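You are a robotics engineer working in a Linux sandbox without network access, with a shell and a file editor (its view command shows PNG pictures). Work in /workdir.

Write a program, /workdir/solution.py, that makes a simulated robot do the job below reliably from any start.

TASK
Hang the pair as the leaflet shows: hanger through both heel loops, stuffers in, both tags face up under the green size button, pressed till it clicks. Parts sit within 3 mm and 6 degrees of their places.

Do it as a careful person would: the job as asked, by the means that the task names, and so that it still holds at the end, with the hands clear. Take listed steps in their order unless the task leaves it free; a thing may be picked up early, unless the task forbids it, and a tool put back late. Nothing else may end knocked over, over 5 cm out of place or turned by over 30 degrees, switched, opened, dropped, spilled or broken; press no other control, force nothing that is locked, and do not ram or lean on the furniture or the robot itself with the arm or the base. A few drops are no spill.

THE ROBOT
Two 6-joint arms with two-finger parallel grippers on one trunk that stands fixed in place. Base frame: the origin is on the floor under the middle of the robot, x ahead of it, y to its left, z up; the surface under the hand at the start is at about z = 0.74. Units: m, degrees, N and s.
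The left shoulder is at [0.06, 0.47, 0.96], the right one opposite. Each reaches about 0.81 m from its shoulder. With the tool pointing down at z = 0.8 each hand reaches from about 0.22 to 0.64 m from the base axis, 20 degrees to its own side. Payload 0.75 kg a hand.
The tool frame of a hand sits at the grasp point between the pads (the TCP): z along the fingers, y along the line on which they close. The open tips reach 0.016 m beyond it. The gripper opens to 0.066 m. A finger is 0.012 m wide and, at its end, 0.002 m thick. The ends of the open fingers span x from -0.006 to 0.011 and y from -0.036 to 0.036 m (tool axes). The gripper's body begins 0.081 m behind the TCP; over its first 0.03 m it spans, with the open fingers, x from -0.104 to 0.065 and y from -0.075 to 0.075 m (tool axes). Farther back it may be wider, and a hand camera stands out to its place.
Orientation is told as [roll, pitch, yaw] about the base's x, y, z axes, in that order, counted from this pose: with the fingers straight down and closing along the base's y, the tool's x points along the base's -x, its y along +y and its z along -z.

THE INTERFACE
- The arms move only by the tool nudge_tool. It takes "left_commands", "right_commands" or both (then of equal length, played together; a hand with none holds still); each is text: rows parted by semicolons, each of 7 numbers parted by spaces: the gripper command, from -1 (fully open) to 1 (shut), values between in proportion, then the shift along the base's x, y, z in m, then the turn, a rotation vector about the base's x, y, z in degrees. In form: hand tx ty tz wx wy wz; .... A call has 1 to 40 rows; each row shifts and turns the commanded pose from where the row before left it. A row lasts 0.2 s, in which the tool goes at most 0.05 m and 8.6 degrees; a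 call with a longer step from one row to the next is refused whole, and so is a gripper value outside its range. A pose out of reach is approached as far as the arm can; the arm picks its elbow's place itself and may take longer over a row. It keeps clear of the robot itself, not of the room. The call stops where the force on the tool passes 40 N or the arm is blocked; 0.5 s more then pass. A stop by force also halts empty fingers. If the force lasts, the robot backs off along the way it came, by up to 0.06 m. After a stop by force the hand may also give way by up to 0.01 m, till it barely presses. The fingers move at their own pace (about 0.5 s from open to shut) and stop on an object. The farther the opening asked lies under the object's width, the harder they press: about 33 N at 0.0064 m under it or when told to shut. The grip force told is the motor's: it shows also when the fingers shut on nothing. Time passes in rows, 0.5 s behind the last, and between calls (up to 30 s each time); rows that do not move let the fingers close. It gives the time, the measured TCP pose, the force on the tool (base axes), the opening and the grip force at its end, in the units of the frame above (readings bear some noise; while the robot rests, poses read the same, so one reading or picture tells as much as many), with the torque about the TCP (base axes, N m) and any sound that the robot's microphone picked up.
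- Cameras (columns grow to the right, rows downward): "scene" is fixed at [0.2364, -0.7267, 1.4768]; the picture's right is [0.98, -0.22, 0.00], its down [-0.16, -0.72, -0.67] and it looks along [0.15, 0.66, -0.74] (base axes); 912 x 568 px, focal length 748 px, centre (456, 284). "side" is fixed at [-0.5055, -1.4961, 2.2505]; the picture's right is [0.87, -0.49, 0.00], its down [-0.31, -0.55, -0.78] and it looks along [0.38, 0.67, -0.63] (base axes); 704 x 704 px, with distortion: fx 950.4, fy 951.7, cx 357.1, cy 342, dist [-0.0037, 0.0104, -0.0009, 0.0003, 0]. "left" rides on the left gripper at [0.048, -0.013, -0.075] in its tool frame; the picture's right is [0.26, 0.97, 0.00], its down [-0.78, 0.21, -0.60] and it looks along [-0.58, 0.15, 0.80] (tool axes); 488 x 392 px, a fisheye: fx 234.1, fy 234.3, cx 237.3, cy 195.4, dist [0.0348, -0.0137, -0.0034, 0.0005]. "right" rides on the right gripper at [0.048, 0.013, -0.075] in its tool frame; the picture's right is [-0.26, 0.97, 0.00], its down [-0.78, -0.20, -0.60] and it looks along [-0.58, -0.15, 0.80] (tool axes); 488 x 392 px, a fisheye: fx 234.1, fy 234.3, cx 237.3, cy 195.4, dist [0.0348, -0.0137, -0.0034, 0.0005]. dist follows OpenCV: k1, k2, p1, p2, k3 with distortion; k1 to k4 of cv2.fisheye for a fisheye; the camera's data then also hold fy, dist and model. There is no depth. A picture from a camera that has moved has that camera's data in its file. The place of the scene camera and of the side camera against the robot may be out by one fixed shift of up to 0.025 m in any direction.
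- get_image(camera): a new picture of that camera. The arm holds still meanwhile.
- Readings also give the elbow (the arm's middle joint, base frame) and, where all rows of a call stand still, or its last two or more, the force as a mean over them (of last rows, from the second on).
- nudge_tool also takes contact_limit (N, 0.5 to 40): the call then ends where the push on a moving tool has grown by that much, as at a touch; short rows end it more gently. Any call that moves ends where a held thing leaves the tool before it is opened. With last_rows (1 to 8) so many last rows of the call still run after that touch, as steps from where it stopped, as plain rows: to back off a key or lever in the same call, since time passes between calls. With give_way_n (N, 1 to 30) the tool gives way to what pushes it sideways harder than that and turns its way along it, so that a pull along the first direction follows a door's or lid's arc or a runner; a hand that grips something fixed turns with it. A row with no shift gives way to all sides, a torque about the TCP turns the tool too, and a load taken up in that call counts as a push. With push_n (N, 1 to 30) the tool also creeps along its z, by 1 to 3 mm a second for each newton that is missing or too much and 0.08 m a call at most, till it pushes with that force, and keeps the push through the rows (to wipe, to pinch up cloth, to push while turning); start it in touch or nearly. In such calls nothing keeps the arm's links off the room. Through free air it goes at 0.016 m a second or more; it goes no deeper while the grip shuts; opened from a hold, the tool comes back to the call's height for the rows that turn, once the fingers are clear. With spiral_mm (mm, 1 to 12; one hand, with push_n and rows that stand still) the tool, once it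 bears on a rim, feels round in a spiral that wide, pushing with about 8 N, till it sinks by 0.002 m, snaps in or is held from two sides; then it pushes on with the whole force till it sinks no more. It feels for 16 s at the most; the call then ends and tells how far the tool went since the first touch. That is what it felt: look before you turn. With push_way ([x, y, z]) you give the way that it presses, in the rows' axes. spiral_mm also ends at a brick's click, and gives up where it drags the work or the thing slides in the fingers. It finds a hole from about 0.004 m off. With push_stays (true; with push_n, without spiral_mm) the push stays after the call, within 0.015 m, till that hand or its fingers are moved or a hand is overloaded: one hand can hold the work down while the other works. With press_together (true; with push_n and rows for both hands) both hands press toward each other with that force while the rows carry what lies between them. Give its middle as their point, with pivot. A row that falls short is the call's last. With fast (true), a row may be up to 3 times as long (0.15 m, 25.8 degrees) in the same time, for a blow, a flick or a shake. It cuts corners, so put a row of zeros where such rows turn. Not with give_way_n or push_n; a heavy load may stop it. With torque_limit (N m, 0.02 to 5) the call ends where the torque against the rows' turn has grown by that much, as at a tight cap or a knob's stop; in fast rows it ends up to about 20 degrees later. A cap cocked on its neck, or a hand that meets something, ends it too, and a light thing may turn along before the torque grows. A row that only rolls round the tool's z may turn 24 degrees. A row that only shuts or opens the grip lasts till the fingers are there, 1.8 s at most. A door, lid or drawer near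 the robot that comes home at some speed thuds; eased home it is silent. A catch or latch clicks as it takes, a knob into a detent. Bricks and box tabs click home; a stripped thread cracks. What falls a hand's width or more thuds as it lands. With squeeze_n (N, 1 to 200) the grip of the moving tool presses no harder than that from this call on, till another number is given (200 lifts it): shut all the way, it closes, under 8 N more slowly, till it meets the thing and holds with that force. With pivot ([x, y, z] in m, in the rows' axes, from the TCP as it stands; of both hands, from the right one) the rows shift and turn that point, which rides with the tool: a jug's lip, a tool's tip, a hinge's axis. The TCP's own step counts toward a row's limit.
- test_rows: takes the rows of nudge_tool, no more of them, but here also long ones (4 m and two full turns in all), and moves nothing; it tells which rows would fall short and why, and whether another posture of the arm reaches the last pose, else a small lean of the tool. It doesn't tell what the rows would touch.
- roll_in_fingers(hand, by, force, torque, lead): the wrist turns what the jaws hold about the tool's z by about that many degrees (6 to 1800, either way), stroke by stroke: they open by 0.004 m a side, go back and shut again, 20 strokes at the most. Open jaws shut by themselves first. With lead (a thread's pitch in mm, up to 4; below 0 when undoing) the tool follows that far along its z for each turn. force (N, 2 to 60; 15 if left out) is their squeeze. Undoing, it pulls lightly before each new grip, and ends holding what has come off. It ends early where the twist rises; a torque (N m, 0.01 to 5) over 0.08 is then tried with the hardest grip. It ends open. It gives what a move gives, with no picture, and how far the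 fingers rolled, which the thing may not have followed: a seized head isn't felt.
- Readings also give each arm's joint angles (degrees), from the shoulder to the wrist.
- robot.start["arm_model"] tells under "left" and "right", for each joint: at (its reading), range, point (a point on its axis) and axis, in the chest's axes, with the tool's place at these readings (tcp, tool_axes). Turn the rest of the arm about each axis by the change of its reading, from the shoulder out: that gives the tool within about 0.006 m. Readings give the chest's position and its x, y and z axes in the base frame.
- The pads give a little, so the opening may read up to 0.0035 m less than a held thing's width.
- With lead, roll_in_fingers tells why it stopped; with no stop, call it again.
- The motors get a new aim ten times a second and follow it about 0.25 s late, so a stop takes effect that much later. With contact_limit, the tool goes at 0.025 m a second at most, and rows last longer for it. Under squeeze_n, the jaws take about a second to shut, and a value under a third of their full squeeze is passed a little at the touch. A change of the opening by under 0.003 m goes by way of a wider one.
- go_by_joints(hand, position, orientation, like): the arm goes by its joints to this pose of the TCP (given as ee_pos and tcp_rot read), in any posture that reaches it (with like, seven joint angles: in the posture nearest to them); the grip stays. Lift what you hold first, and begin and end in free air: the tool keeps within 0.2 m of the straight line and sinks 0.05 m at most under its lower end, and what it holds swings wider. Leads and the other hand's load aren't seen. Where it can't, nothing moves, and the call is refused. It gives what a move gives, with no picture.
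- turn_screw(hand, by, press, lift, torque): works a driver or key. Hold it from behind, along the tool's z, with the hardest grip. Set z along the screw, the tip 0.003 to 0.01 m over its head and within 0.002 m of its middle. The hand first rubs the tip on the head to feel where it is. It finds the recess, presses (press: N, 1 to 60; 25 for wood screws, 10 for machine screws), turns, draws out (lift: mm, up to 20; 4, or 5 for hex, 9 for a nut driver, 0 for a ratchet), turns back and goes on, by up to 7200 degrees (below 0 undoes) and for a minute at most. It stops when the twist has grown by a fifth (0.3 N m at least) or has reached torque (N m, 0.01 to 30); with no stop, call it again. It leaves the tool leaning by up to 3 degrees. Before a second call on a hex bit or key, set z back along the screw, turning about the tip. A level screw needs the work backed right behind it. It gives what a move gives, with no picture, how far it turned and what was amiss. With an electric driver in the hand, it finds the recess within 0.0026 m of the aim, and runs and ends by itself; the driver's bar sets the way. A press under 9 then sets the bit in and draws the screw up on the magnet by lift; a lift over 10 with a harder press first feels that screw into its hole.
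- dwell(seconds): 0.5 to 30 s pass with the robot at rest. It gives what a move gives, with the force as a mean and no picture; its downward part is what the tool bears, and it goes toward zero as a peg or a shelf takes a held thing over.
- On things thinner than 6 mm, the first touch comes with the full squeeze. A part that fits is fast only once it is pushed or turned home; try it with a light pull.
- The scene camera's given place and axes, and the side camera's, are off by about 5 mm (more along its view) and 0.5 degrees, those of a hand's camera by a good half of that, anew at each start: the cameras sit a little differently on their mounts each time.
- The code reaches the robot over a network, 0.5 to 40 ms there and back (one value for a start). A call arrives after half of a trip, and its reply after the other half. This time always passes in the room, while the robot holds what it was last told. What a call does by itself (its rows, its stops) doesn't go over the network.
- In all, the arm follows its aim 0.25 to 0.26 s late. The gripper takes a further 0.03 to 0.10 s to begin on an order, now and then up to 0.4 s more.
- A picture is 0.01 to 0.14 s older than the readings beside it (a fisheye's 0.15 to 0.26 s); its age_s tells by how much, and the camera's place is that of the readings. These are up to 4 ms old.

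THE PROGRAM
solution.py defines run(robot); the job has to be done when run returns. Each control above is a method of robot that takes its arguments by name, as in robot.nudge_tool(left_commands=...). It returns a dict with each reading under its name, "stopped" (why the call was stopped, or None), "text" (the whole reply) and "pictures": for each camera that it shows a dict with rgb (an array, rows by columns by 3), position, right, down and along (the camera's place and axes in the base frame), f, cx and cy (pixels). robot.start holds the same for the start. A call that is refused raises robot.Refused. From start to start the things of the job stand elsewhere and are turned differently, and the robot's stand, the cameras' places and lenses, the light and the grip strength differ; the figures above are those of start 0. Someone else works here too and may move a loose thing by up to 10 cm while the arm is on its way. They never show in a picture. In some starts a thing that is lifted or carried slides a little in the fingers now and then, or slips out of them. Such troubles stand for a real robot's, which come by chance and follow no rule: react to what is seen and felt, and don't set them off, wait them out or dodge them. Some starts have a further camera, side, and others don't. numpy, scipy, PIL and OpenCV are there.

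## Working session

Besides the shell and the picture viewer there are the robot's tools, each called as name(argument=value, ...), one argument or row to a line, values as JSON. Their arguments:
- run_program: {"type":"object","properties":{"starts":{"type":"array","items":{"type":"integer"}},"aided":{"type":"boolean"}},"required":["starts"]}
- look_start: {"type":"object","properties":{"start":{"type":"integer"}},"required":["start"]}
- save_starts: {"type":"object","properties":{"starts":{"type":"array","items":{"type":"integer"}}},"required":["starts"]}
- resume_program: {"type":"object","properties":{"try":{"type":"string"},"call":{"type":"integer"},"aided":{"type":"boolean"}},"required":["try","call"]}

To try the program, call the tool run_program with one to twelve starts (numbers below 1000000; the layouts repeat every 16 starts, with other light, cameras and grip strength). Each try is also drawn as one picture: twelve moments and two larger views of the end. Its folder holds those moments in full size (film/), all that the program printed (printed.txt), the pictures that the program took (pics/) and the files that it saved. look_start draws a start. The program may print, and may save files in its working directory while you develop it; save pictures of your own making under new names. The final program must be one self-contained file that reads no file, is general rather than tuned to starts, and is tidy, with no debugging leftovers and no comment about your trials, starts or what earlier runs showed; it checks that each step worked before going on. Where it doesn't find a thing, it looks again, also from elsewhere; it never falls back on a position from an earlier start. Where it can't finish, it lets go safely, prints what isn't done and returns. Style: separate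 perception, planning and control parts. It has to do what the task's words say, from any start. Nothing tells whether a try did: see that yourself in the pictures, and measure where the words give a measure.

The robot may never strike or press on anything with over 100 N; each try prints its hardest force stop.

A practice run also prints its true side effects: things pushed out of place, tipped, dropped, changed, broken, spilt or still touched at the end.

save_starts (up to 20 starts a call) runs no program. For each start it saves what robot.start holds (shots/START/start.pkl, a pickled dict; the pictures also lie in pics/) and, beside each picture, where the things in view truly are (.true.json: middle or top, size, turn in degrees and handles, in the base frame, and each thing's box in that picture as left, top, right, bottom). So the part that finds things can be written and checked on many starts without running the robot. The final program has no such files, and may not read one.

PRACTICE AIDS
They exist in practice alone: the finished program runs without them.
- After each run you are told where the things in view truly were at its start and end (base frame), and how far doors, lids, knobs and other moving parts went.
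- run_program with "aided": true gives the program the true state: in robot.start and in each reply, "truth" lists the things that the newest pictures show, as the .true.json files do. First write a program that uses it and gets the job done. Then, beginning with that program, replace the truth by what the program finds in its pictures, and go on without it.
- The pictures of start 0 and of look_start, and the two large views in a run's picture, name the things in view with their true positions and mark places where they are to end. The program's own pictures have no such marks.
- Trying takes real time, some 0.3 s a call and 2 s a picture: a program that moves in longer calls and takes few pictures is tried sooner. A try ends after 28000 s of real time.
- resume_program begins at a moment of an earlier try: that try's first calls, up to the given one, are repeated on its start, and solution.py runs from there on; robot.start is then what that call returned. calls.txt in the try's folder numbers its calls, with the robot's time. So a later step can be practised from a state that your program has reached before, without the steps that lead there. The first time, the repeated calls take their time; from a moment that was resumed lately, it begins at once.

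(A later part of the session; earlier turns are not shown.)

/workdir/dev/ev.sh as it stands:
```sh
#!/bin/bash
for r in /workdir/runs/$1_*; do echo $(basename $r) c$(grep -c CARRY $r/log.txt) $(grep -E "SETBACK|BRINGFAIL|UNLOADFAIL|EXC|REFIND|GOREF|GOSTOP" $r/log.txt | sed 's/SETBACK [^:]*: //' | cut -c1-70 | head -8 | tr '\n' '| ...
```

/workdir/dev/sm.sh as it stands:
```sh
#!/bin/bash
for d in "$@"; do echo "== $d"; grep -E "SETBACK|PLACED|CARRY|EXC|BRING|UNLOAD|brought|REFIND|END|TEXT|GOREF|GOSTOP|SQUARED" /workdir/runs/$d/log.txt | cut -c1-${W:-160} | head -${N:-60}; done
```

run_program(
  starts=[1045,1048,1049,1050,1051,1052,1053,1054,1055,1056,1057,1058],
)

```text
start 1045: the program ran to its end; ended at 859 s after 510 calls; force stops 1, the hardest at 40 N; side effects: none; picture: runs/037_start1045/film.png
truly, at the start (base frame, m): studded hanger middle [0.407, 0.347, 0.771], turned -97.0 degrees; kraft tag middle [0.403, 0.247, 0.763], turned -97.0 degrees; barcode tag middle [0.395, 0.183, 0.763], turned -97.0 degrees; light blue trainer middle [0.515, -0.291, 0.782], turned 85.0 degrees; pulp stuffer middle [0.439, -0.129, 0.772], turned 74.0 degrees; light blue trainer middle [0.656, 0.035, 0.782], turned -61.0 degrees; pulp stuffer middle [0.445, -0.192, 0.772], turned -86.0 degrees; green size button middle [0.506, -0.124, 0.748], turned -66.0 degrees; shoe strap middle [0.506, -0.291, 0.802], turned to -0.0 degrees (shut 0.0, open 110.0); tag rest middle [0.408, 0.282, 0.751], turned -97.0 degrees; shoe strap middle [0.665, 0.04, 0.802], turned to -0.0 degrees (shut 0.0, open 110.0)
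truly, at the end (base frame, m): studded hanger middle [0.456, -0.001, 0.819], turned -88.0 degrees; kraft tag middle [0.403, 0.247, 0.763], turned -97.0 degrees; barcode tag middle [0.395, 0.183, 0.763], turned -97.0 degrees; light blue trainer middle [0.582, 0.044, 0.782], turned -92.0 degrees; pulp stuffer middle [0.352, 0.087, 0.76], turned -4.0 degrees; light blue trainer middle [0.582, -0.044, 0.782], turned -89.0 degrees; pulp stuffer middle [0.445, -0.192, 0.772], turned -86.0 degrees; green size button middle [0.506, -0.124, 0.748], turned -66.0 degrees; tag rest middle [0.408, 0.282, 0.751], turned -97.0 degrees
truly, parts that move: shoe strap turns from 0 (shut) to 110 (open) degrees: -0 at the start, -0 to -0 on the way, -0 at the end; shoe strap turns from 0 (shut) to 110 (open) degrees: -0 at the start, -0 to -0 on the way, -0 at the end; shoe strap turns from 0 (shut) to 110 (open) degrees: -0 at the start, -0 to -0 on the way, -0 at the end; shoe strap turns from 0 (shut) to 110 (open) degrees: -0 at the start, -0 to -0 on the way, -0 at the end; shoe strap turns from 0 (shut) to 110 (open) degrees: -0 at the start, -0 to -0 on the way, -0 at the end; shoe strap turns from 0 (shut) to 110 (open) degrees: -0 at the start, -0 to -0 on the way, -0 at the end; shoe strap turns from 0 (shut) to 110 (open) degrees: -0 at the start, -0 to -0 on the way, -0 at the end; shoe strap turns from 0 (shut) to 110 (open) degrees: -0 at the start, -0 to -0 on the way, -0 at the end
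Not done: stuffer, stuffer, kraft tag, barcode tag, green button

start 1048: the program ran to its end; ended at 384 s after 271 calls; force stops 0; side effects: none; picture: runs/037_start1048/film.png
truly, at the start (base frame, m): studded hanger middle [0.33, 0.369, 0.771], turned -88.0 degrees; kraft tag middle [0.342, 0.27, 0.763], turned -88.0 degrees; barcode tag middle [0.344, 0.205, 0.763], turned -88.0 degrees; light blue trainer middle [0.527, -0.42, 0.782], turned -2.0 degrees; pulp stuffer middle [0.44, -0.185, 0.772], turned -142.0 degrees; light blue trainer middle [0.267, -0.192, 0.782], turned -150.0 degrees; pulp stuffer middle [0.447, -0.394, 0.772], turned 60.0 degrees; green size button middle [0.306, 0.126, 0.748], turned -69.0 degrees; shoe strap middle [0.272, -0.2, 0.802], turned to -0.0 degrees (shut 0.0, open 110.0); yellow size button middle [0.42, 0.22, 0.748], turned -90.0 degrees; shoe strap middle [0.527, -0.411, 0.802], turned to -0.0 degrees (shut 0.0, open 110.0); tag rest middle [0.341, 0.305, 0.751], turned -88.0 degrees; red size button middle [0.46, 0.28, 0.748], turned -90.0 degrees; leaflet middle [0.7, -0.083, 0.873], turned -97.0 degrees
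truly, at the end (base frame, m): studded hanger middle [0.306, -0.05, 0.819], turned -90.0 degrees; kraft tag middle [0.305, -0.03, 0.815], turned 178.0 degrees; barcode tag middle [0.304, -0.071, 0.816], turned 0.0 degrees; light blue trainer middle [0.432, -0.007, 0.782], turned -90.0 degrees; pulp stuffer middle [0.397, -0.094, 0.795], turned -92.0 degrees; light blue trainer middle [0.432, -0.093, 0.782], turned -90.0 degrees; pulp stuffer middle [0.398, -0.007, 0.795], turned 90.0 degrees; green size button middle [0.304, -0.05, 0.825], turned -56.0 degrees; tag rest middle [0.341, 0.305, 0.751], turned -88.0 degrees; yellow size button middle [0.42, 0.22, 0.748], turned -90.0 degrees; shoe strap middle [0.442, -0.094, 0.802], turned to -0.0 degrees (shut 0.0, open 110.0)
truly, parts that move: shoe strap turns from 0 (shut) to 110 (open) degrees: -0 at the start, -0 to -0 on the way, -0 at the end; shoe strap turns from 0 (shut) to 110 (open) degrees: -0 at the start, -0 to -0 on the way, -0 at the end; shoe strap turns from 0 (shut) to 110 (open) degrees: -0 at the start, -0 to -0 on the way, -0 at the end; shoe strap turns from 0 (shut) to 110 (open) degrees: -0 at the start, -0 to -0 on the way, -0 at the end; shoe strap turns from 0 (shut) to 110 (open) degrees: -0 at the start, -0 to -0 on the way, -0 at the end; shoe strap turns from 0 (shut) to 110 (open) degrees: -0 at the start, -0 to -0 on the way, -0 at the end; shoe strap turns from 0 (shut) to 110 (open) degrees: -0 at the start, -0 to -0 on the way, -0 at the end; shoe strap turns from 0 (shut) to 110 (open) degrees: -0 at the start, -0 to -0 on the way, -0 at the end
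The pair is hung.

start 1049: the program ran to its end; ended at 591 s after 390 calls; force stops 0; side effects: none; picture: runs/037_start1049/film.png
truly, at the start (base frame, m): studded hanger middle [0.375, 0.263, 0.771], turned -92.0 degrees; kraft tag middle [0.38, 0.163, 0.763], turned -92.0 degrees; barcode tag middle [0.378, 0.098, 0.763], turned -92.0 degrees; light blue trainer middle [0.609, -0.344, 0.782], turned -124.0 degrees; pulp stuffer middle [0.394, 0.027, 0.772], turned -70.0 degrees; light blue trainer middle [0.529, -0.091, 0.782], turned -14.0 degrees; pulp stuffer middle [0.549, -0.48, 0.772], turned -27.0 degrees; green size button middle [0.422, -0.159, 0.748], turned -59.0 degrees; shoe strap middle [0.532, -0.082, 0.802], turned to -0.0 degrees (shut 0.0, open 110.0); tag rest middle [0.382, 0.198, 0.751], turned -92.0 degrees; yellow size button middle [0.52, 0.22, 0.748], turned -90.0 degrees; red size button middle [0.56, 0.28, 0.748], turned -90.0 degrees; shoe strap middle [0.617, -0.349, 0.802], turned to -0.0 degrees (shut 0.0, open 110.0)
truly, at the end (base frame, m): studded hanger middle [0.406, -0.05, 0.819], turned -90.0 degrees; kraft tag middle [0.405, -0.029, 0.815], turned 180.0 degrees; barcode tag middle [0.404, -0.069, 0.816], turned 1.0 degrees; light blue trainer middle [0.533, -0.006, 0.782], turned -90.0 degrees; pulp stuffer middle [0.497, -0.094, 0.795], turned -91.0 degrees; light blue trainer middle [0.532, -0.093, 0.782], turned -90.0 degrees; pulp stuffer middle [0.499, -0.007, 0.795], turned -91.0 degrees; green size button middle [0.405, -0.05, 0.825], turned -53.0 degrees; tag rest middle [0.382, 0.198, 0.751], turned -92.0 degrees
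truly, parts that move: shoe strap turns from 0 (shut) to 110 (open) degrees: -0 at the start, -0 to -0 on the way, -0 at the end; shoe strap turns from 0 (shut) to 110 (open) degrees: -0 at the start, -0 to -0 on the way, -0 at the end; shoe strap turns from 0 (shut) to 110 (open) degrees: -0 at the start, -0 to -0 on the way, -0 at the end; shoe strap turns from 0 (shut) to 110 (open) degrees: -0 at the start, -0 to -0 on the way, -0 at the end; shoe strap turns from 0 (shut) to 110 (open) degrees: -0 at the start, -0 to -0 on the way, -0 at the end; shoe strap turns from 0 (shut) to 110 (open) degrees: -0 at the start, -0 to -0 on the way, -0 at the end; shoe strap turns from 0 (shut) to 110 (open) degrees: -0 at the start, -0 to -0 on the way, -0 at the end; shoe strap turns from 0 (shut) to 110 (open) degrees: -0 at the start, -0 to -0 on the way, -0 at the end
The pair is hung.

start 1050: the program ran to its end; ended at 399 s after 289 calls; force stops 0; side effects: none; picture: runs/037_start1050/film.png
truly, at the start (base frame, m): studded hanger middle [0.352, 0.333, 0.771], turned -86.0 degrees; kraft tag middle [0.369, 0.234, 0.763], turned -86.0 degrees; barcode tag middle [0.374, 0.169, 0.763], turned -86.0 degrees; light blue trainer middle [0.52, -0.419, 0.782], turned -41.0 degrees; pulp stuffer middle [0.341, -0.311, 0.772], turned -10.0 degrees; light blue trainer middle [0.521, -0.207, 0.782], turned -157.0 degrees; pulp stuffer middle [0.31, -0.196, 0.772], turned -107.0 degrees; green size button middle [0.394, 0.076, 0.748], turned 32.0 degrees; shoe strap middle [0.524, -0.216, 0.802], turned to -0.0 degrees (shut 0.0, open 110.0); shoe strap middle [0.526, -0.411, 0.802], turned to -0.0 degrees (shut 0.0, open 110.0); tag rest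 middle [0.366, 0.269, 0.751], turned -86.0 degrees; leaflet middle [0.747, -0.045, 0.873], turned -99.0 degrees; yellow size button middle [0.52, 0.22, 0.748], turned -90.0 degrees
truly, at the end (base frame, m): studded hanger middle [0.406, -0.051, 0.819], turned -90.0 degrees; kraft tag middle [0.405, -0.03, 0.815], turned 178.0 degrees; barcode tag middle [0.405, -0.071, 0.816], turned 0.0 degrees; light blue trainer middle [0.531, -0.006, 0.782], turned -90.0 degrees; pulp stuffer middle [0.497, -0.005, 0.795], turned -90.0 degrees; light blue trainer middle [0.532, -0.092, 0.782], turned -90.0 degrees; pulp stuffer middle [0.497, -0.094, 0.795], turned -88.0 degrees; green size button middle [0.404, -0.051, 0.825], turned 55.0 degrees; tag rest middle [0.366, 0.269, 0.751], turned -86.0 degrees
truly, parts that move: shoe strap turns from 0 (shut) to 110 (open) degrees: -0 at the start, -0 to -0 on the way, -0 at the end; shoe strap turns from 0 (shut) to 110 (open) degrees: -0 at the start, -0 to -0 on the way, -0 at the end; shoe strap turns from 0 (shut) to 110 (open) degrees: -0 at the start, -0 to -0 on the way, -0 at the end; shoe strap turns from 0 (shut) to 110 (open) degrees: -0 at the start, -0 to -0 on the way, -0 at the end; shoe strap turns from 0 (shut) to 110 (open) degrees: -0 at the start, -0 to -0 on the way, -0 at the end; shoe strap turns from 0 (shut) to 110 (open) degrees: -0 at the start, -0 to -0 on the way, -0 at the end; shoe strap turns from 0 (shut) to 110 (open) degrees: -0 at the start, -0 to -0 on the way, -0 at the end; shoe strap turns from 0 (shut) to 110 (open) degrees: -0 at the start, -0 to -0 on the way, -0 at the end
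The pair is hung.

start 1051: the program ran to its end; ended at 429 s after 310 calls; force stops 0; side effects: none; picture: runs/037_start1051/film.png
truly, at the start (base frame, m): studded hanger middle [0.363, 0.286, 0.771], turned -87.0 degrees; kraft tag middle [0.378, 0.187, 0.763], turned -87.0 degrees; barcode tag middle [0.382, 0.122, 0.763], turned -87.0 degrees; light blue trainer middle [0.476, -0.396, 0.782], turned -151.0 degrees; pulp stuffer middle [0.316, -0.022, 0.772], turned 121.0 degrees; light blue trainer middle [0.559, -0.127, 0.782], turned 41.0 degrees; pulp stuffer middle [0.408, -0.228, 0.772], turned 25.0 degrees; green size button middle [0.428, -0.107, 0.748], turned -78.0 degrees; shoe strap middle [0.553, -0.12, 0.802], turned to -0.0 degrees (shut 0.0, open 110.0); tag rest middle [0.376, 0.222, 0.751], turned -87.0 degrees; yellow size button middle [0.47, 0.17, 0.748], turned -90.0 degrees; red size button middle [0.51, 0.23, 0.748], turned -90.0 degrees; shoe strap middle [0.481, -0.404, 0.802], turned to -0.0 degrees (shut 0.0, open 110.0)
truly, at the end (base frame, m): studded hanger middle [0.356, -0.1, 0.819], turned -90.0 degrees; kraft tag middle [0.354, -0.081, 0.815], turned -179.0 degrees; barcode tag middle [0.354, -0.12, 0.816], turned 1.0 degrees; light blue trainer middle [0.482, -0.059, 0.782], turned -90.0 degrees; pulp stuffer middle [0.447, -0.141, 0.795], turned 90.0 degrees; light blue trainer middle [0.482, -0.143, 0.782], turned -90.0 degrees; pulp stuffer middle [0.448, -0.057, 0.795], turned 90.0 degrees; green size button middle [0.354, -0.1, 0.825], turned -89.0 degrees; tag rest middle [0.376, 0.222, 0.751], turned -87.0 degrees
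truly, parts that move: shoe strap turns from 0 (shut) to 110 (open) degrees: -0 at the start, -0 to -0 on the way, -0 at the end; shoe strap turns from 0 (shut) to 110 (open) degrees: -0 at the start, -0 to -0 on the way, -0 at the end; shoe strap turns from 0 (shut) to 110 (open) degrees: -0 at the start, -0 to -0 on the way, -0 at the end; shoe strap turns from 0 (shut) to 110 (open) degrees: -0 at the start, -0 to -0 on the way, -0 at the end; shoe strap turns from 0 (shut) to 110 (open) degrees: -0 at the start, -0 to -0 on the way, -0 at the end; shoe strap turns from 0 (shut) to 110 (open) degrees: -0 at the start, -0 to -0 on the way, -0 at the end; shoe strap turns from 0 (shut) to 110 (open) degrees: -0 at the start, -0 to -0 on the way, -0 at the end; shoe strap turns from 0 (shut) to 110 (open) degrees: -0 at the start, -0 to -0 on the way, -0 at the end
The pair is hung.

start 1052: the program ran to its end; ended at 539 s after 373 calls; force stops 0; side effects: none; picture: runs/037_start1052/film.png
truly, at the start (base frame, m): studded hanger middle [0.37, 0.199, 0.771], turned -93.0 degrees; kraft tag middle [0.373, 0.098, 0.763], turned -93.0 degrees; barcode tag middle [0.369, 0.033, 0.763], turned -93.0 degrees; light blue trainer middle [0.463, -0.571, 0.782], turned -91.0 degrees; pulp stuffer middle [0.319, -0.16, 0.772], turned -74.0 degrees; light blue trainer middle [0.411, -0.328, 0.782], turned -71.0 degrees; pulp stuffer middle [0.577, -0.193, 0.772], turned 158.0 degrees; green size button middle [0.397, -0.057, 0.748], turned 164.0 degrees; shoe strap middle [0.42, -0.325, 0.802], turned to -0.0 degrees (shut 0.0, open 110.0); tag rest middle [0.375, 0.133, 0.751], turned -93.0 degrees; yellow size button middle [0.52, 0.07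, 0.748], turned -90.0 degrees; red size button middle [0.56, 0.13, 0.748], turned -90.0 degrees; shoe strap middle [0.472, -0.57, 0.802], turned to -0.0 degrees (shut 0.0, open 110.0); leaflet middle [0.751, -0.108, 0.873], turned -81.0 degrees
truly, at the end (base frame, m): studded hanger middle [0.406, -0.199, 0.819], turned -90.0 degrees; kraft tag middle [0.405, -0.179, 0.815], turned -180.0 degrees; barcode tag middle [0.405, -0.219, 0.816], turned 0.0 degrees; light blue trainer middle [0.533, -0.156, 0.782], turned -89.0 degrees; pulp stuffer middle [0.498, -0.155, 0.795], turned -89.0 degrees; light blue trainer middle [0.531, -0.242, 0.782], turned -90.0 degrees; pulp stuffer middle [0.497, -0.243, 0.795], turned 89.0 degrees; green size button middle [0.404, -0.199, 0.825], turned -160.0 degrees; tag rest middle [0.375, 0.133, 0.751], turned -93.0 degrees
truly, parts that move: shoe strap turns from 0 (shut) to 110 (open) degrees: -0 at the start, -0 to -0 on the way, -0 at the end; shoe strap turns from 0 (shut) to 110 (open) degrees: -0 at the start, -0 to -0 on the way, -0 at the end; shoe strap turns from 0 (shut) to 110 (open) degrees: -0 at the start, -0 to -0 on the way, -0 at the end; shoe strap turns from 0 (shut) to 110 (open) degrees: -0 at the start, -0 to -0 on the way, -0 at the end; shoe strap turns from 0 (shut) to 110 (open) degrees: -0 at the start, -0 to -0 on the way, -0 at the end; shoe strap turns from 0 (shut) to 110 (open) degrees: -0 at the start, -0 to -0 on the way, -0 at the end; shoe strap turns from 0 (shut) to 110 (open) degrees: -0 at the start, -0 to -0 on the way, -0 at the end; shoe strap turns from 0 (shut) to 110 (open) degrees: -0 at the start, -0 to -0 on the way, -0 at the end
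The pair is hung.

start 1053: the program ran to its end; ended at 495 s after 325 calls; force stops 0; side effects: none; picture: runs/037_start1053/film.png
truly, at the start (base frame, m): studded hanger middle [0.4, 0.249, 0.771], turned -109.0 degrees; kraft tag middle [0.376, 0.151, 0.763], turned -109.0 degrees; barcode tag middle [0.354, 0.09, 0.763], turned -109.0 degrees; light blue trainer middle [0.543, -0.084, 0.782], turned 20.0 degrees; pulp stuffer middle [0.594, -0.326, 0.772], turned 7.0 degrees; light blue trainer middle [0.397, -0.308, 0.782], turned -93.0 degrees; pulp stuffer middle [0.386, -0.472, 0.772], turned -180.0 degrees; green size button middle [0.601, 0.277, 0.748], turned 95.0 degrees; shoe strap middle [0.406, -0.309, 0.802], turned to -0.0 degrees (shut 0.0, open 110.0); tag rest middle [0.387, 0.185, 0.751], turned -109.0 degrees; shoe strap middle [0.539, -0.075, 0.802], turned to -0.0 degrees (shut 0.0, open 110.0); yellow size button middle [0.52, 0.17, 0.748], turned -90.0 degrees; red size button middle [0.56, 0.23, 0.748], turned -90.0 degrees; leaflet middle [0.755, -0.136, 0.873], turned -95.0 degrees
truly, at the end (base frame, m): studded hanger middle [0.406, -0.1, 0.819], turned -90.0 degrees; kraft tag middle [0.405, -0.08, 0.815], turned -180.0 degrees; barcode tag middle [0.406, -0.12, 0.816], turned 1.0 degrees; light blue trainer middle [0.532, -0.056, 0.782], turned -90.0 degrees; pulp stuffer middle [0.496, -0.142, 0.795], turned -91.0 degrees; light blue trainer middle [0.531, -0.144, 0.782], turned -90.0 degrees; pulp stuffer middle [0.497, -0.058, 0.795], turned -91.0 degrees; green size button middle [0.405, -0.099, 0.825], turned 111.0 degrees; tag rest middle [0.387, 0.185, 0.751], turned -109.0 degrees
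truly, parts that move: shoe strap turns from 0 (shut) to 110 (open) degrees: -0 at the start, -0 to -0 on the way, -0 at the end; shoe strap turns from 0 (shut) to 110 (open) degrees: -0 at the start, -0 to -0 on the way, -0 at the end; shoe strap turns from 0 (shut) to 110 (open) degrees: -0 at the start, -0 to -0 on the way, -0 at the end; shoe strap turns from 0 (shut) to 110 (open) degrees: -0 at the start, -0 to -0 on the way, -0 at the end; shoe strap turns from 0 (shut) to 110 (open) degrees: -0 at the start, -0 to -0 on the way, -0 at the end; shoe strap turns from 0 (shut) to 110 (open) degrees: -0 at the start, -0 to -0 on the way, -0 at the end; shoe strap turns from 0 (shut) to 110 (open) degrees: -0 at the start, -0 to -0 on the way, -0 at the end; shoe strap turns from 0 (shut) to 110 (open) degrees: -0 at the start, -0 to -0 on the way, -0 at the end
The pair is hung.

start 1054: the program ran to its end; ended at 431 s after 302 calls; force stops 0; side effects: none; picture: runs/037_start1054/film.png
truly, at the start (base frame, m): studded hanger middle [0.354, 0.127, 0.771], turned -95.0 degrees; kraft tag middle [0.354, 0.027, 0.763], turned -95.0 degrees; barcode tag middle [0.348, -0.038, 0.763], turned -95.0 degrees; light blue trainer middle [0.555, -0.525, 0.782], turned -75.0 degrees; pulp stuffer middle [0.544, -0.038, 0.772], turned 25.0 degrees; light blue trainer middle [0.495, -0.405, 0.782], turned 88.0 degrees; pulp stuffer middle [0.358, -0.34, 0.772], turned -49.0 degrees; green size button middle [0.479, -0.12, 0.748], turned -49.0 degrees; tag rest middle [0.357, 0.062, 0.751], turned -95.0 degrees; shoe strap middle [0.485, -0.404, 0.802], turned to -0.0 degrees (shut 0.0, open 110.0); yellow size button middle [0.52, 0.12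, 0.748], turned -90.0 degrees; red size button middle [0.56, 0.18, 0.748], turned -90.0 degrees; shoe strap middle [0.564, -0.523, 0.802], turned to -0.0 degrees (shut 0.0, open 110.0)
truly, at the end (base frame, m): studded hanger middle [0.406, -0.149, 0.819], turned -90.0 degrees; kraft tag middle [0.405, -0.13, 0.815], turned -180.0 degrees; barcode tag middle [0.406, -0.169, 0.816], turned 2.0 degrees; light blue trainer middle [0.532, -0.107, 0.782], turned -89.0 degrees; pulp stuffer middle [0.497, -0.194, 0.795], turned -90.0 degrees; light blue trainer middle [0.532, -0.194, 0.782], turned -89.0 degrees; pulp stuffer middle [0.497, -0.106, 0.795], turned -90.0 degrees; green size button middle [0.404, -0.149, 0.825], turned -50.0 degrees; tag rest middle [0.357, 0.062, 0.751], turned -95.0 degrees
truly, parts that move: shoe strap turns from 0 (shut) to 110 (open) degrees: -0 at the start, -0 to -0 on the way, -0 at the end; shoe strap turns from 0 (shut) to 110 (open) degrees: -0 at the start, -0 to -0 on the way, -0 at the end; shoe strap turns from 0 (shut) to 110 (open) degrees: -0 at the start, -0 to -0 on the way, -0 at the end; shoe strap turns from 0 (shut) to 110 (open) degrees: -0 at the start, -0 to -0 on the way, -0 at the end; shoe strap turns from 0 (shut) to 110 (open) degrees: -0 at the start, -0 to -0 on the way, -0 at the end; shoe strap turns from 0 (shut) to 110 (open) degrees: -0 at the start, -0 to -0 on the way, -0 at the end; shoe strap turns from 0 (shut) to 110 (open) degrees: -0 at the start, -0 to -0 on the way, -0 at the end; shoe strap turns from 0 (shut) to 110 (open) degrees: -0 at the start, -0 to -0 on the way, -0 at the end
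The pair is hung.

start 1055: the program ran to its end; ended at 546 s after 377 calls; force stops 0; side effects: none; picture: runs/037_start1055/film.png
truly, at the start (base frame, m): studded hanger middle [0.425, 0.331, 0.771], turned -101.0 degrees; kraft tag middle [0.414, 0.231, 0.763], turned -101.0 degrees; barcode tag middle [0.401, 0.167, 0.763], turned -101.0 degrees; light blue trainer middle [0.47, -0.47, 0.782], turned -109.0 degrees; pulp stuffer middle [0.446, -0.225, 0.772], turned 59.0 degrees; light blue trainer middle [0.57, -0.257, 0.782], turned -169.0 degrees; pulp stuffer middle [0.42, -0.155, 0.772], turned -62.0 degrees; green size button middle [0.519, -0.037, 0.748], turned -175.0 degrees; shoe strap middle [0.571, -0.266, 0.802], turned to -0.0 degrees (shut 0.0, open 110.0); tag rest middle [0.421, 0.265, 0.751], turned -101.0 degrees; shoe strap middle [0.479, -0.473, 0.802], turned to -0.0 degrees (shut 0.0, open 110.0)
truly, at the end (base frame, m): studded hanger middle [0.456, -0.049, 0.819], turned -90.0 degrees; kraft tag middle [0.455, -0.03, 0.815], turned -180.0 degrees; barcode tag middle [0.455, -0.07, 0.816], turned 0.0 degrees; light blue trainer middle [0.581, -0.007, 0.782], turned -90.0 degrees; pulp stuffer middle [0.548, -0.009, 0.795], turned 91.0 degrees; light blue trainer middle [0.582, -0.093, 0.782], turned -89.0 degrees; pulp stuffer middle [0.548, -0.095, 0.795], turned -89.0 degrees; green size button middle [0.455, -0.049, 0.825], turned -175.0 degrees; tag rest middle [0.421, 0.265, 0.751], turned -102.0 degrees
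truly, parts that move: shoe strap turns from 0 (shut) to 110 (open) degrees: -0 at the start, -0 to -0 on the way, -0 at the end; shoe strap turns from 0 (shut) to 110 (open) degrees: -0 at the start, -0 to -0 on the way, -0 at the end; shoe strap turns from 0 (shut) to 110 (open) degrees: -0 at the start, -0 to -0 on the way, -0 at the end; shoe strap turns from 0 (shut) to 110 (open) degrees: -0 at the start, -0 to -0 on the way, -0 at the end; shoe strap turns from 0 (shut) to 110 (open) degrees: -0 at the start, -0 to -0 on the way, -0 at the end; shoe strap turns from 0 (shut) to 110 (open) degrees: -0 at the start, -0 to -0 on the way, -0 at the end; shoe strap turns from 0 (shut) to 110 (open) degrees: -0 at the start, -0 to -0 on the way, -0 at the end; shoe strap turns from 0 (shut) to 110 (open) degrees: -0 at the start, -0 to -0 on the way, -0 at the end
The pair is hung.

start 1056: the program ran to its end; ended at 462 s after 315 calls; force stops 0; side effects: none; picture: runs/037_start1056/film.png
truly, at the start (base frame, m): studded hanger middle [0.297, 0.316, 0.771], turned -97.0 degrees; kraft tag middle [0.294, 0.216, 0.763], turned -97.0 degrees; barcode tag middle [0.285, 0.152, 0.763], turned -97.0 degrees; light blue trainer middle [0.358, -0.362, 0.782], turned 13.0 degrees; pulp stuffer middle [0.355, -0.174, 0.772], turned 108.0 degrees; light blue trainer middle [0.47, 0.087, 0.782], turned 1.0 degrees; pulp stuffer middle [0.251, -0.248, 0.772], turned -116.0 degrees; green size button middle [0.201, 0.334, 0.748], turned -103.0 degrees; shoe strap middle [0.47, 0.096, 0.802], turned to -0.0 degrees (shut 0.0, open 110.0); yellow size button middle [0.42, 0.22, 0.748], turned -90.0 degrees; tag rest middle [0.298, 0.251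, 0.751], turned -97.0 degrees; red size button middle [0.46, 0.28, 0.748], turned -90.0 degrees; shoe strap middle [0.356, -0.353, 0.802], turned to -0.0 degrees (shut 0.0, open 110.0); leaflet middle [0.714, -0.053, 0.873], turned -82.0 degrees
truly, at the end (base frame, m): studded hanger middle [0.306, -0.051, 0.819], turned -89.0 degrees; kraft tag middle [0.304, -0.031, 0.815], turned -179.0 degrees; barcode tag middle [0.305, -0.071, 0.816], turned 2.0 degrees; light blue trainer middle [0.431, -0.006, 0.782], turned -90.0 degrees; pulp stuffer middle [0.398, -0.005, 0.795], turned -90.0 degrees; light blue trainer middle [0.432, -0.093, 0.782], turned -90.0 degrees; pulp stuffer middle [0.398, -0.094, 0.795], turned 91.0 degrees; green size button middle [0.304, -0.051, 0.825], turned 5.0 degrees; tag rest middle [0.298, 0.251, 0.751], turned -97.0 degrees; shoe strap middle [0.441, -0.093, 0.802], turned to -0.0 degrees (shut 0.0, open 110.0); yellow size button middle [0.42, 0.22, 0.748], turned -90.0 degrees
truly, parts that move: shoe strap turns from 0 (shut) to 110 (open) degrees: -0 at the start, -0 to -0 on the way, -0 at the end; shoe strap turns from 0 (shut) to 110 (open) degrees: -0 at the start, -0 to -0 on the way, -0 at the end; shoe strap turns from 0 (shut) to 110 (open) degrees: -0 at the start, -0 to -0 on the way, -0 at the end; shoe strap turns from 0 (shut) to 110 (open) degrees: -0 at the start, -0 to -0 on the way, -0 at the end; shoe strap turns from 0 (shut) to 110 (open) degrees: -0 at the start, -0 to -0 on the way, -0 at the end; shoe strap turns from 0 (shut) to 110 (open) degrees: -0 at the start, -0 to -0 on the way, -0 at the end; shoe strap turns from 0 (shut) to 110 (open) degrees: -0 at the start, -0 to -0 on the way, -0 at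 the end; shoe strap turns from 0 (shut) to 110 (open) degrees: -0 at the start, -0 to -0 on the way, -0 at the end
The pair is hung.

start 1057: the program ran to its end; ended at 391 s after 265 calls; force stops 0; side effects: none; picture: runs/037_start1057/film.png
truly, at the start (base frame, m): studded hanger middle [0.352, 0.294, 0.771], turned -81.0 degrees; kraft tag middle [0.377, 0.196, 0.763], turned -81.0 degrees; barcode tag middle [0.387, 0.132, 0.763], turned -81.0 degrees; light blue trainer middle [0.434, -0.474, 0.782], turned -94.0 degrees; pulp stuffer middle [0.261, -0.169, 0.772], turned 27.0 degrees; light blue trainer middle [0.401, -0.258, 0.782], turned -164.0 degrees; pulp stuffer middle [0.601, -0.306, 0.772], turned 46.0 degrees; green size button middle [0.262, 0.268, 0.748], turned 163.0 degrees; shoe strap middle [0.403, -0.267, 0.802], turned to -0.0 degrees (shut 0.0, open 110.0); tag rest middle [0.372, 0.231, 0.751], turned -81.0 degrees; yellow size button middle [0.47, 0.22, 0.748], turned -90.0 degrees; red size button middle [0.51, 0.28, 0.748], turned -90.0 degrees; shoe strap middle [0.444, -0.474, 0.802], turned to -0.0 degrees (shut 0.0, open 110.0); leaflet middle [0.721, 0.06, 0.873], turned -74.0 degrees
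truly, at the end (base frame, m): studded hanger middle [0.356, -0.05, 0.819], turned -90.0 degrees; kraft tag middle [0.355, -0.031, 0.815], turned 180.0 degrees; barcode tag middle [0.354, -0.07, 0.816], turned 0.0 degrees; light blue trainer middle [0.482, -0.006, 0.782], turned -90.0 degrees; pulp stuffer middle [0.448, -0.006, 0.795], turned -88.0 degrees; light blue trainer middle [0.482, -0.093, 0.782], turned -90.0 degrees; pulp stuffer middle [0.448, -0.092, 0.795], turned 89.0 degrees; green size button middle [0.355, -0.05, 0.825], turned -121.0 degrees; tag rest middle [0.372, 0.231, 0.751], turned -81.0 degrees
truly, parts that move: shoe strap turns from 0 (shut) to 110 (open) degrees: -0 at the start, -0 to -0 on the way, -0 at the end; shoe strap turns from 0 (shut) to 110 (open) degrees: -0 at the start, -0 to -0 on the way, -0 at the end; shoe strap turns from 0 (shut) to 110 (open) degrees: -0 at the start, -0 to -0 on the way, -0 at the end; shoe strap turns from 0 (shut) to 110 (open) degrees: -0 at the start, -0 to -0 on the way, -0 at the end; shoe strap turns from 0 (shut) to 110 (open) degrees: -0 at the start, -0 to -0 on the way, -0 at the end; shoe strap turns from 0 (shut) to 110 (open) degrees: -0 at the start, -0 to -0 on the way, -0 at the end; shoe strap turns from 0 (shut) to 110 (open) degrees: -0 at the start, -0 to -0 on the way, -0 at the end; shoe strap turns from 0 (shut) to 110 (open) degrees: -0 at the start, -0 to -0 on the way, -0 at the end
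The pair is hung.

start 1058: the program ran to its end; ended at 504 s after 361 calls; force stops 0; side effects: none; picture: runs/037_start1058/film.png
truly, at the start (base frame, m): studded hanger middle [0.434, 0.305, 0.771], turned -97.0 degrees; kraft tag middle [0.43, 0.204, 0.763], turned -97.0 degrees; barcode tag middle [0.422, 0.14, 0.763], turned -97.0 degrees; light blue trainer middle [0.657, -0.428, 0.782], turned 103.0 degrees; pulp stuffer middle [0.429, 0.046, 0.772], turned 36.0 degrees; light blue trainer middle [0.566, -0.257, 0.782], turned -44.0 degrees; pulp stuffer middle [0.424, -0.307, 0.772], turned 38.0 degrees; green size button middle [0.499, 0.032, 0.748], turned 81.0 degrees; shoe strap middle [0.573, -0.25, 0.802], turned to -0.0 degrees (shut 0.0, open 110.0); tag rest middle [0.435, 0.239, 0.751], turned -97.0 degrees
truly, at the end (base frame, m): studded hanger middle [0.506, -0.099, 0.819], turned -90.0 degrees; kraft tag middle [0.504, -0.08, 0.815], turned -179.0 degrees; barcode tag middle [0.504, -0.12, 0.816], turned 0.0 degrees; light blue trainer middle [0.633, -0.057, 0.782], turned -90.0 degrees; pulp stuffer middle [0.597, -0.144, 0.795], turned -90.0 degrees; light blue trainer middle [0.631, -0.142, 0.782], turned -90.0 degrees; pulp stuffer middle [0.599, -0.056, 0.795], turned 91.0 degrees; green size button middle [0.504, -0.099, 0.825], turned 68.0 degrees; tag rest middle [0.435, 0.239, 0.751], turned -97.0 degrees
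truly, parts that move: shoe strap turns from 0 (shut) to 110 (open) degrees: -0 at the start, -0 to -0 on the way, -0 at the end; shoe strap turns from 0 (shut) to 110 (open) degrees: -0 at the start, -0 to -0 on the way, -0 at the end; shoe strap turns from 0 (shut) to 110 (open) degrees: -0 at the start, -0 to -0 on the way, -0 at the end; shoe strap turns from 0 (shut) to 110 (open) degrees: -0 at the start, -0 to -0 on the way, -0 at the end; shoe strap turns from 0 (shut) to 110 (open) degrees: -0 at the start, -0 to -0 on the way, -0 at the end; shoe strap turns from 0 (shut) to 110 (open) degrees: -0 at the start, -0 to -0 on the way, -0 at the end; shoe strap turns from 0 (shut) to 110 (open) degrees: -0 at the start, -0 to -0 on the way, -0 at the end; shoe strap turns from 0 (shut) to 110 (open) degrees: -0 at the start, -0 to -0 on the way, -0 at the end
The pair is hung.
```

```bash
cd /workdir; dev/ev.sh 037; dev/sm.sh 037_start1045
```

```text
037_start1045 c23 73.0 the right arm was stopped: stopped in row 3 (right hand): the f| 132.2 BRINGFAIL the left shoe has slipped| 132.2 the left shoe has slipped| 414.6 REFIND False| 424.5 BRINGFAIL the stuffer sits too crooked in the fingers| 424.5 the stuffer sits too crooked in the fingers| 464.2 the hand's camera does not make out the stuffer| 485.8 the hand's camera does not make out the stuffer| 858.5 END cpu 296 pics 228 ca
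037_start1048 c9 383.8 END cpu 44 pics 109 cal
037_start1049 c11 93.9 BRINGFAIL the right arm was stopped: stopped in row 10 (right| 94.9 the right shoe has slipped| 590.8 END cpu 63 pics 136 cal
037_start1050 c9 399.1 END cpu 47 pics 110 cal
037_start1051 c11 429.2 END cpu 46 pics 127 cal
037_start1052 c11 538.8 END cpu 46 pics 133 cal
037_start1053 c10 494.2 END cpu 45 pics 119 cal
037_start1054 c10 431.1 END cpu 40 pics 118 cal
037_start1055 c11 545.6 END cpu 52 pics 132 cal
037_start1056 c10 461.6 END cpu 48 pics 123 cal
037_start1057 c9 390.7 END cpu 39 pics 104 cal
037_start1058 c12 503.4 END cpu 51 pics 136 cal
== 037_start1045
  17.6 CARRY hanger left final tip [-28.   0.   9.] lean 25c roll 0 cost 2.6 from [438. 347. 762.] -7 to [486.   3. 810.] -0 call 9
  47.8   brought hanger 0.5 mm 0.2 0.2 deg [ 0.36 -0.19 -0.08] el 71
  50.8 PLACED hanger 0.8 mm 0.6 0.1 deg [ 0.47 -0.33 -0.34]
  50.8 CARRY right shoe right aside tip [40.  0. 55.] lean 46c roll 10 cost 25.6 from [593.  -4. 740.] 29 to [ 360. -285.  740.] -67 call 37
  72.3    TEXT stopped in row 3 (right hand): the force on the tool passed its limit at 40 N (the readings are from after the stop); the commanded pose is now t
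  73.0 SETBACK left shoe : the right arm was stopped: stopped in row 3 (right hand): the force on the tool passed its limit at 40 N (the readings are from after
  76.0 CARRY right shoe right aside tip [38.  0. 51.] lean 45c roll 0 cost 23.4 from [590.  -6. 740.] 29 to [ 360. -320.  740.] -45 call 48
 110.4   brought right shoe 1.8 mm 0.3 0.5 deg [0.03 0.65 1.99] el 138
 114.8 PLACED right shoe 0.7 mm 0.4 0.1 deg [0.32 0.43 0.73]
 114.8 CARRY left shoe right aside tip [64.  0. 48.] lean 0b roll 0 cost 12.0 from [ 596. -302.  740.] 174 to [360. -75. 740.] -90 call 73
 132.2   BRINGFAIL the left shoe has slipped
 132.2 SETBACK left shoe : the left shoe has slipped
 132.2 UNLOAD left shoe
 147.6 CARRY left shoe right aside tip [64.  0. 48.] lean 20c roll 0 cost 12.8 from [ 611. -299.  740.] 175 to [360. -75. 740.] -90 call 99
 180.8   brought left shoe 1.9 mm 0.2 0.2 deg [-0.22 -0.53  2.07] el 110
 184.4 PLACED left shoe 1.3 mm 0.1 0.6 deg [-1.02  1.29  0.32]
 184.4 CARRY left shoe left final tip [40.  0. 55.] lean 35c roll 0 cost 9.8 from [361. -74. 740.] -90 to [505.  40. 740.] -1 call 124
 235.9   brought left shoe 2.9 mm 0.5 0.2 deg [1.68 0.04 2.37] el 53
 240.3   brought left shoe 2.0 mm 0.1 0.1 deg [-0.46 -0.23  2.02] el 55
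 243.5 PLACED left shoe 0.7 mm 0.1 0.1 deg [ 0.28 -0.85  0.01]
 243.5 CARRY right shoe right final tip [48.  0. 48.] lean 25b roll -5 cost 5.7 from [ 363. -318.  740.] -46 to [505. -47. 740.] -1 call 167
 298.7   brought right shoe 1.9 mm 0.3 0.3 deg [1.35 0.97 0.94] el 50
 310.8   brought right shoe 2.1 mm 0.2 0.4 deg [-0.93  1.82  1.7 ] el 49
 319.6   brought right shoe 2.9 mm 0.3 0.7 deg [0.02 0.19 3.73] el 49
 323.2 PLACED right shoe 0.3 mm 0.7 0.2 deg [ 0.3  -1.36 -0.22]
 323.2 CARRY stuffer right aside tip [ 0.  0. 52.] lean 5b roll 0 cost 6.1 from [ 442. -132.  740.] 162 to [ 360. -110.  740.] 135 call 229
 343.2   brought stuffer 4.8 mm 0.0 0.4 deg [ 0.17 -0.34  4.77] el 88
 346.0 PLACED stuffer 0.3 mm 0.2 0.3 deg [ 0.32 -0.24  0.1 ]
 346.0 CARRY stuffer left final tip [ 0.  0. 52.] lean 45c roll 0 cost 5.7 from [ 360. -110.  740.] 135 to [553.  39. 763.] 179 call 251
 390.7   brought stuffer 2.9 mm 0.1 0.7 deg [-0.36  0.21  2.89] el 60
 394.4 PLACED stuffer 2.3 mm 0.3 0.4 deg [ 1.61  1.71 -0.32]
 394.4 CARRY stuffer left final tip [ 0.  0. 52.] lean 45c roll 0 cost 8.0 from [551.  37. 763.] 179 to [553.  39. 763.] 179 call 289
 414.6   REFIND False
 414.6   brought stuffer 19.4 mm 2.2 57.3 deg [-43.35  -0.58  25.09] el 60
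 424.5   BRINGFAIL the stuffer sits too crooked in the fingers
 424.5 SETBACK stuffer : the stuffer sits too crooked in the fingers
 424.5 UNLOAD stuffer
 437.6   brought stuffer 3.7 mm 0.9 1.0 deg [-0.21  0.54  3.67] el 83
 452.6 CARRY stuffer left final tip [ 0.  0. 52.] lean 35b roll 0 cost 6.9 from [358.  73. 740.] 75 to [555.  37. 763.] 178 call 331
 464.2 SETBACK stuffer : the hand's camera does not make out the stuffer
 476.4 CARRY stuffer left final tip [ 0.  0. 52.] lean 31c roll -8 cost 7.5 from [357.  73. 740.] 74 to [554.  37. 763.] -2 call 345
 485.8 SETBACK stuffer : the hand's camera does not make out the stuffer
 499.3 CARRY stuffer left final tip [ 0.  0. 52.] lean 26c roll -8 cost 7.6 from [357.  73. 740.] 62 to [554.  37. 764.] 178 call 359
 515.0 SETBACK stuffer : the hand's camera does not make out the stuffer
 528.3 CARRY stuffer left final tip [ 0.  0. 52.] lean 45c roll 0 cost 8.0 from [357.  73. 740.] 74 to [554.  37. 763.] 178 call 374
 536.2 SETBACK stuffer : the hand's camera does not make out the stuffer
 549.8 CARRY stuffer right aside tip [ 0.  0. 12.] lean 125c roll 0 cost 16.2 from [399.   4. 832.] 118 to [ 360. -180.  755.] 0 call 387
 563.6 SETBACK stuffer : the stuffer has moved
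 575.3 CARRY stuffer left final tip [ 0.  0. 52.] lean 31b roll 8 cost 8.6 from [357.  73. 740.] 73 to [554.  37. 764.] -2 call 396
 591.5 SETBACK stuffer : the hand's camera does not make out the stuffer
 604.6 CARRY stuffer left final tip [ 0.  0. 52.] lean 35b roll 0 cost 9.2 from [357.  73. 740.] 68 to [554.  37. 764.] 178 call 412
 620.1 SETBACK stuffer : the hand's camera does not make out the stuffer
 637.8 CARRY kraft tag left aside tip [-36.   0.  -3.] lean 0b roll 0 cost 5.2 from [434. 240. 762.] -8 to [422. 224. 762.] -68 call 426
 648.8 SETBACK stuffer : the stuffer has moved
 665.5 CARRY stuffer left final tip [ 0.  0. 52.] lean 26c roll -8 cost 10.1 from [361.  98. 740.] 106 to [554.  37. 764.] 178 call 433
 676.6 SETBACK stuffer : the hand's camera does not make out the stuffer
 693.0 CARRY stuffer left final tip [ 0.  0. 52.] lean 31c roll -8 cost 10.4 from [360. 102. 749.] 96 to [554.  37. 764.] -2 call 445
 711.6 SETBACK stuffer : the hand's camera does not make out the stuffer
 741.4 CARRY stuffer left final tip [ 0.  0. 52.] lean 31b roll 8 cost 10.5 from [357.  73. 740.] 65 to [554.  37. 764.] -2 call 459
 759.3 SETBACK stuffer : the hand's camera does not make out the stuffer
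```

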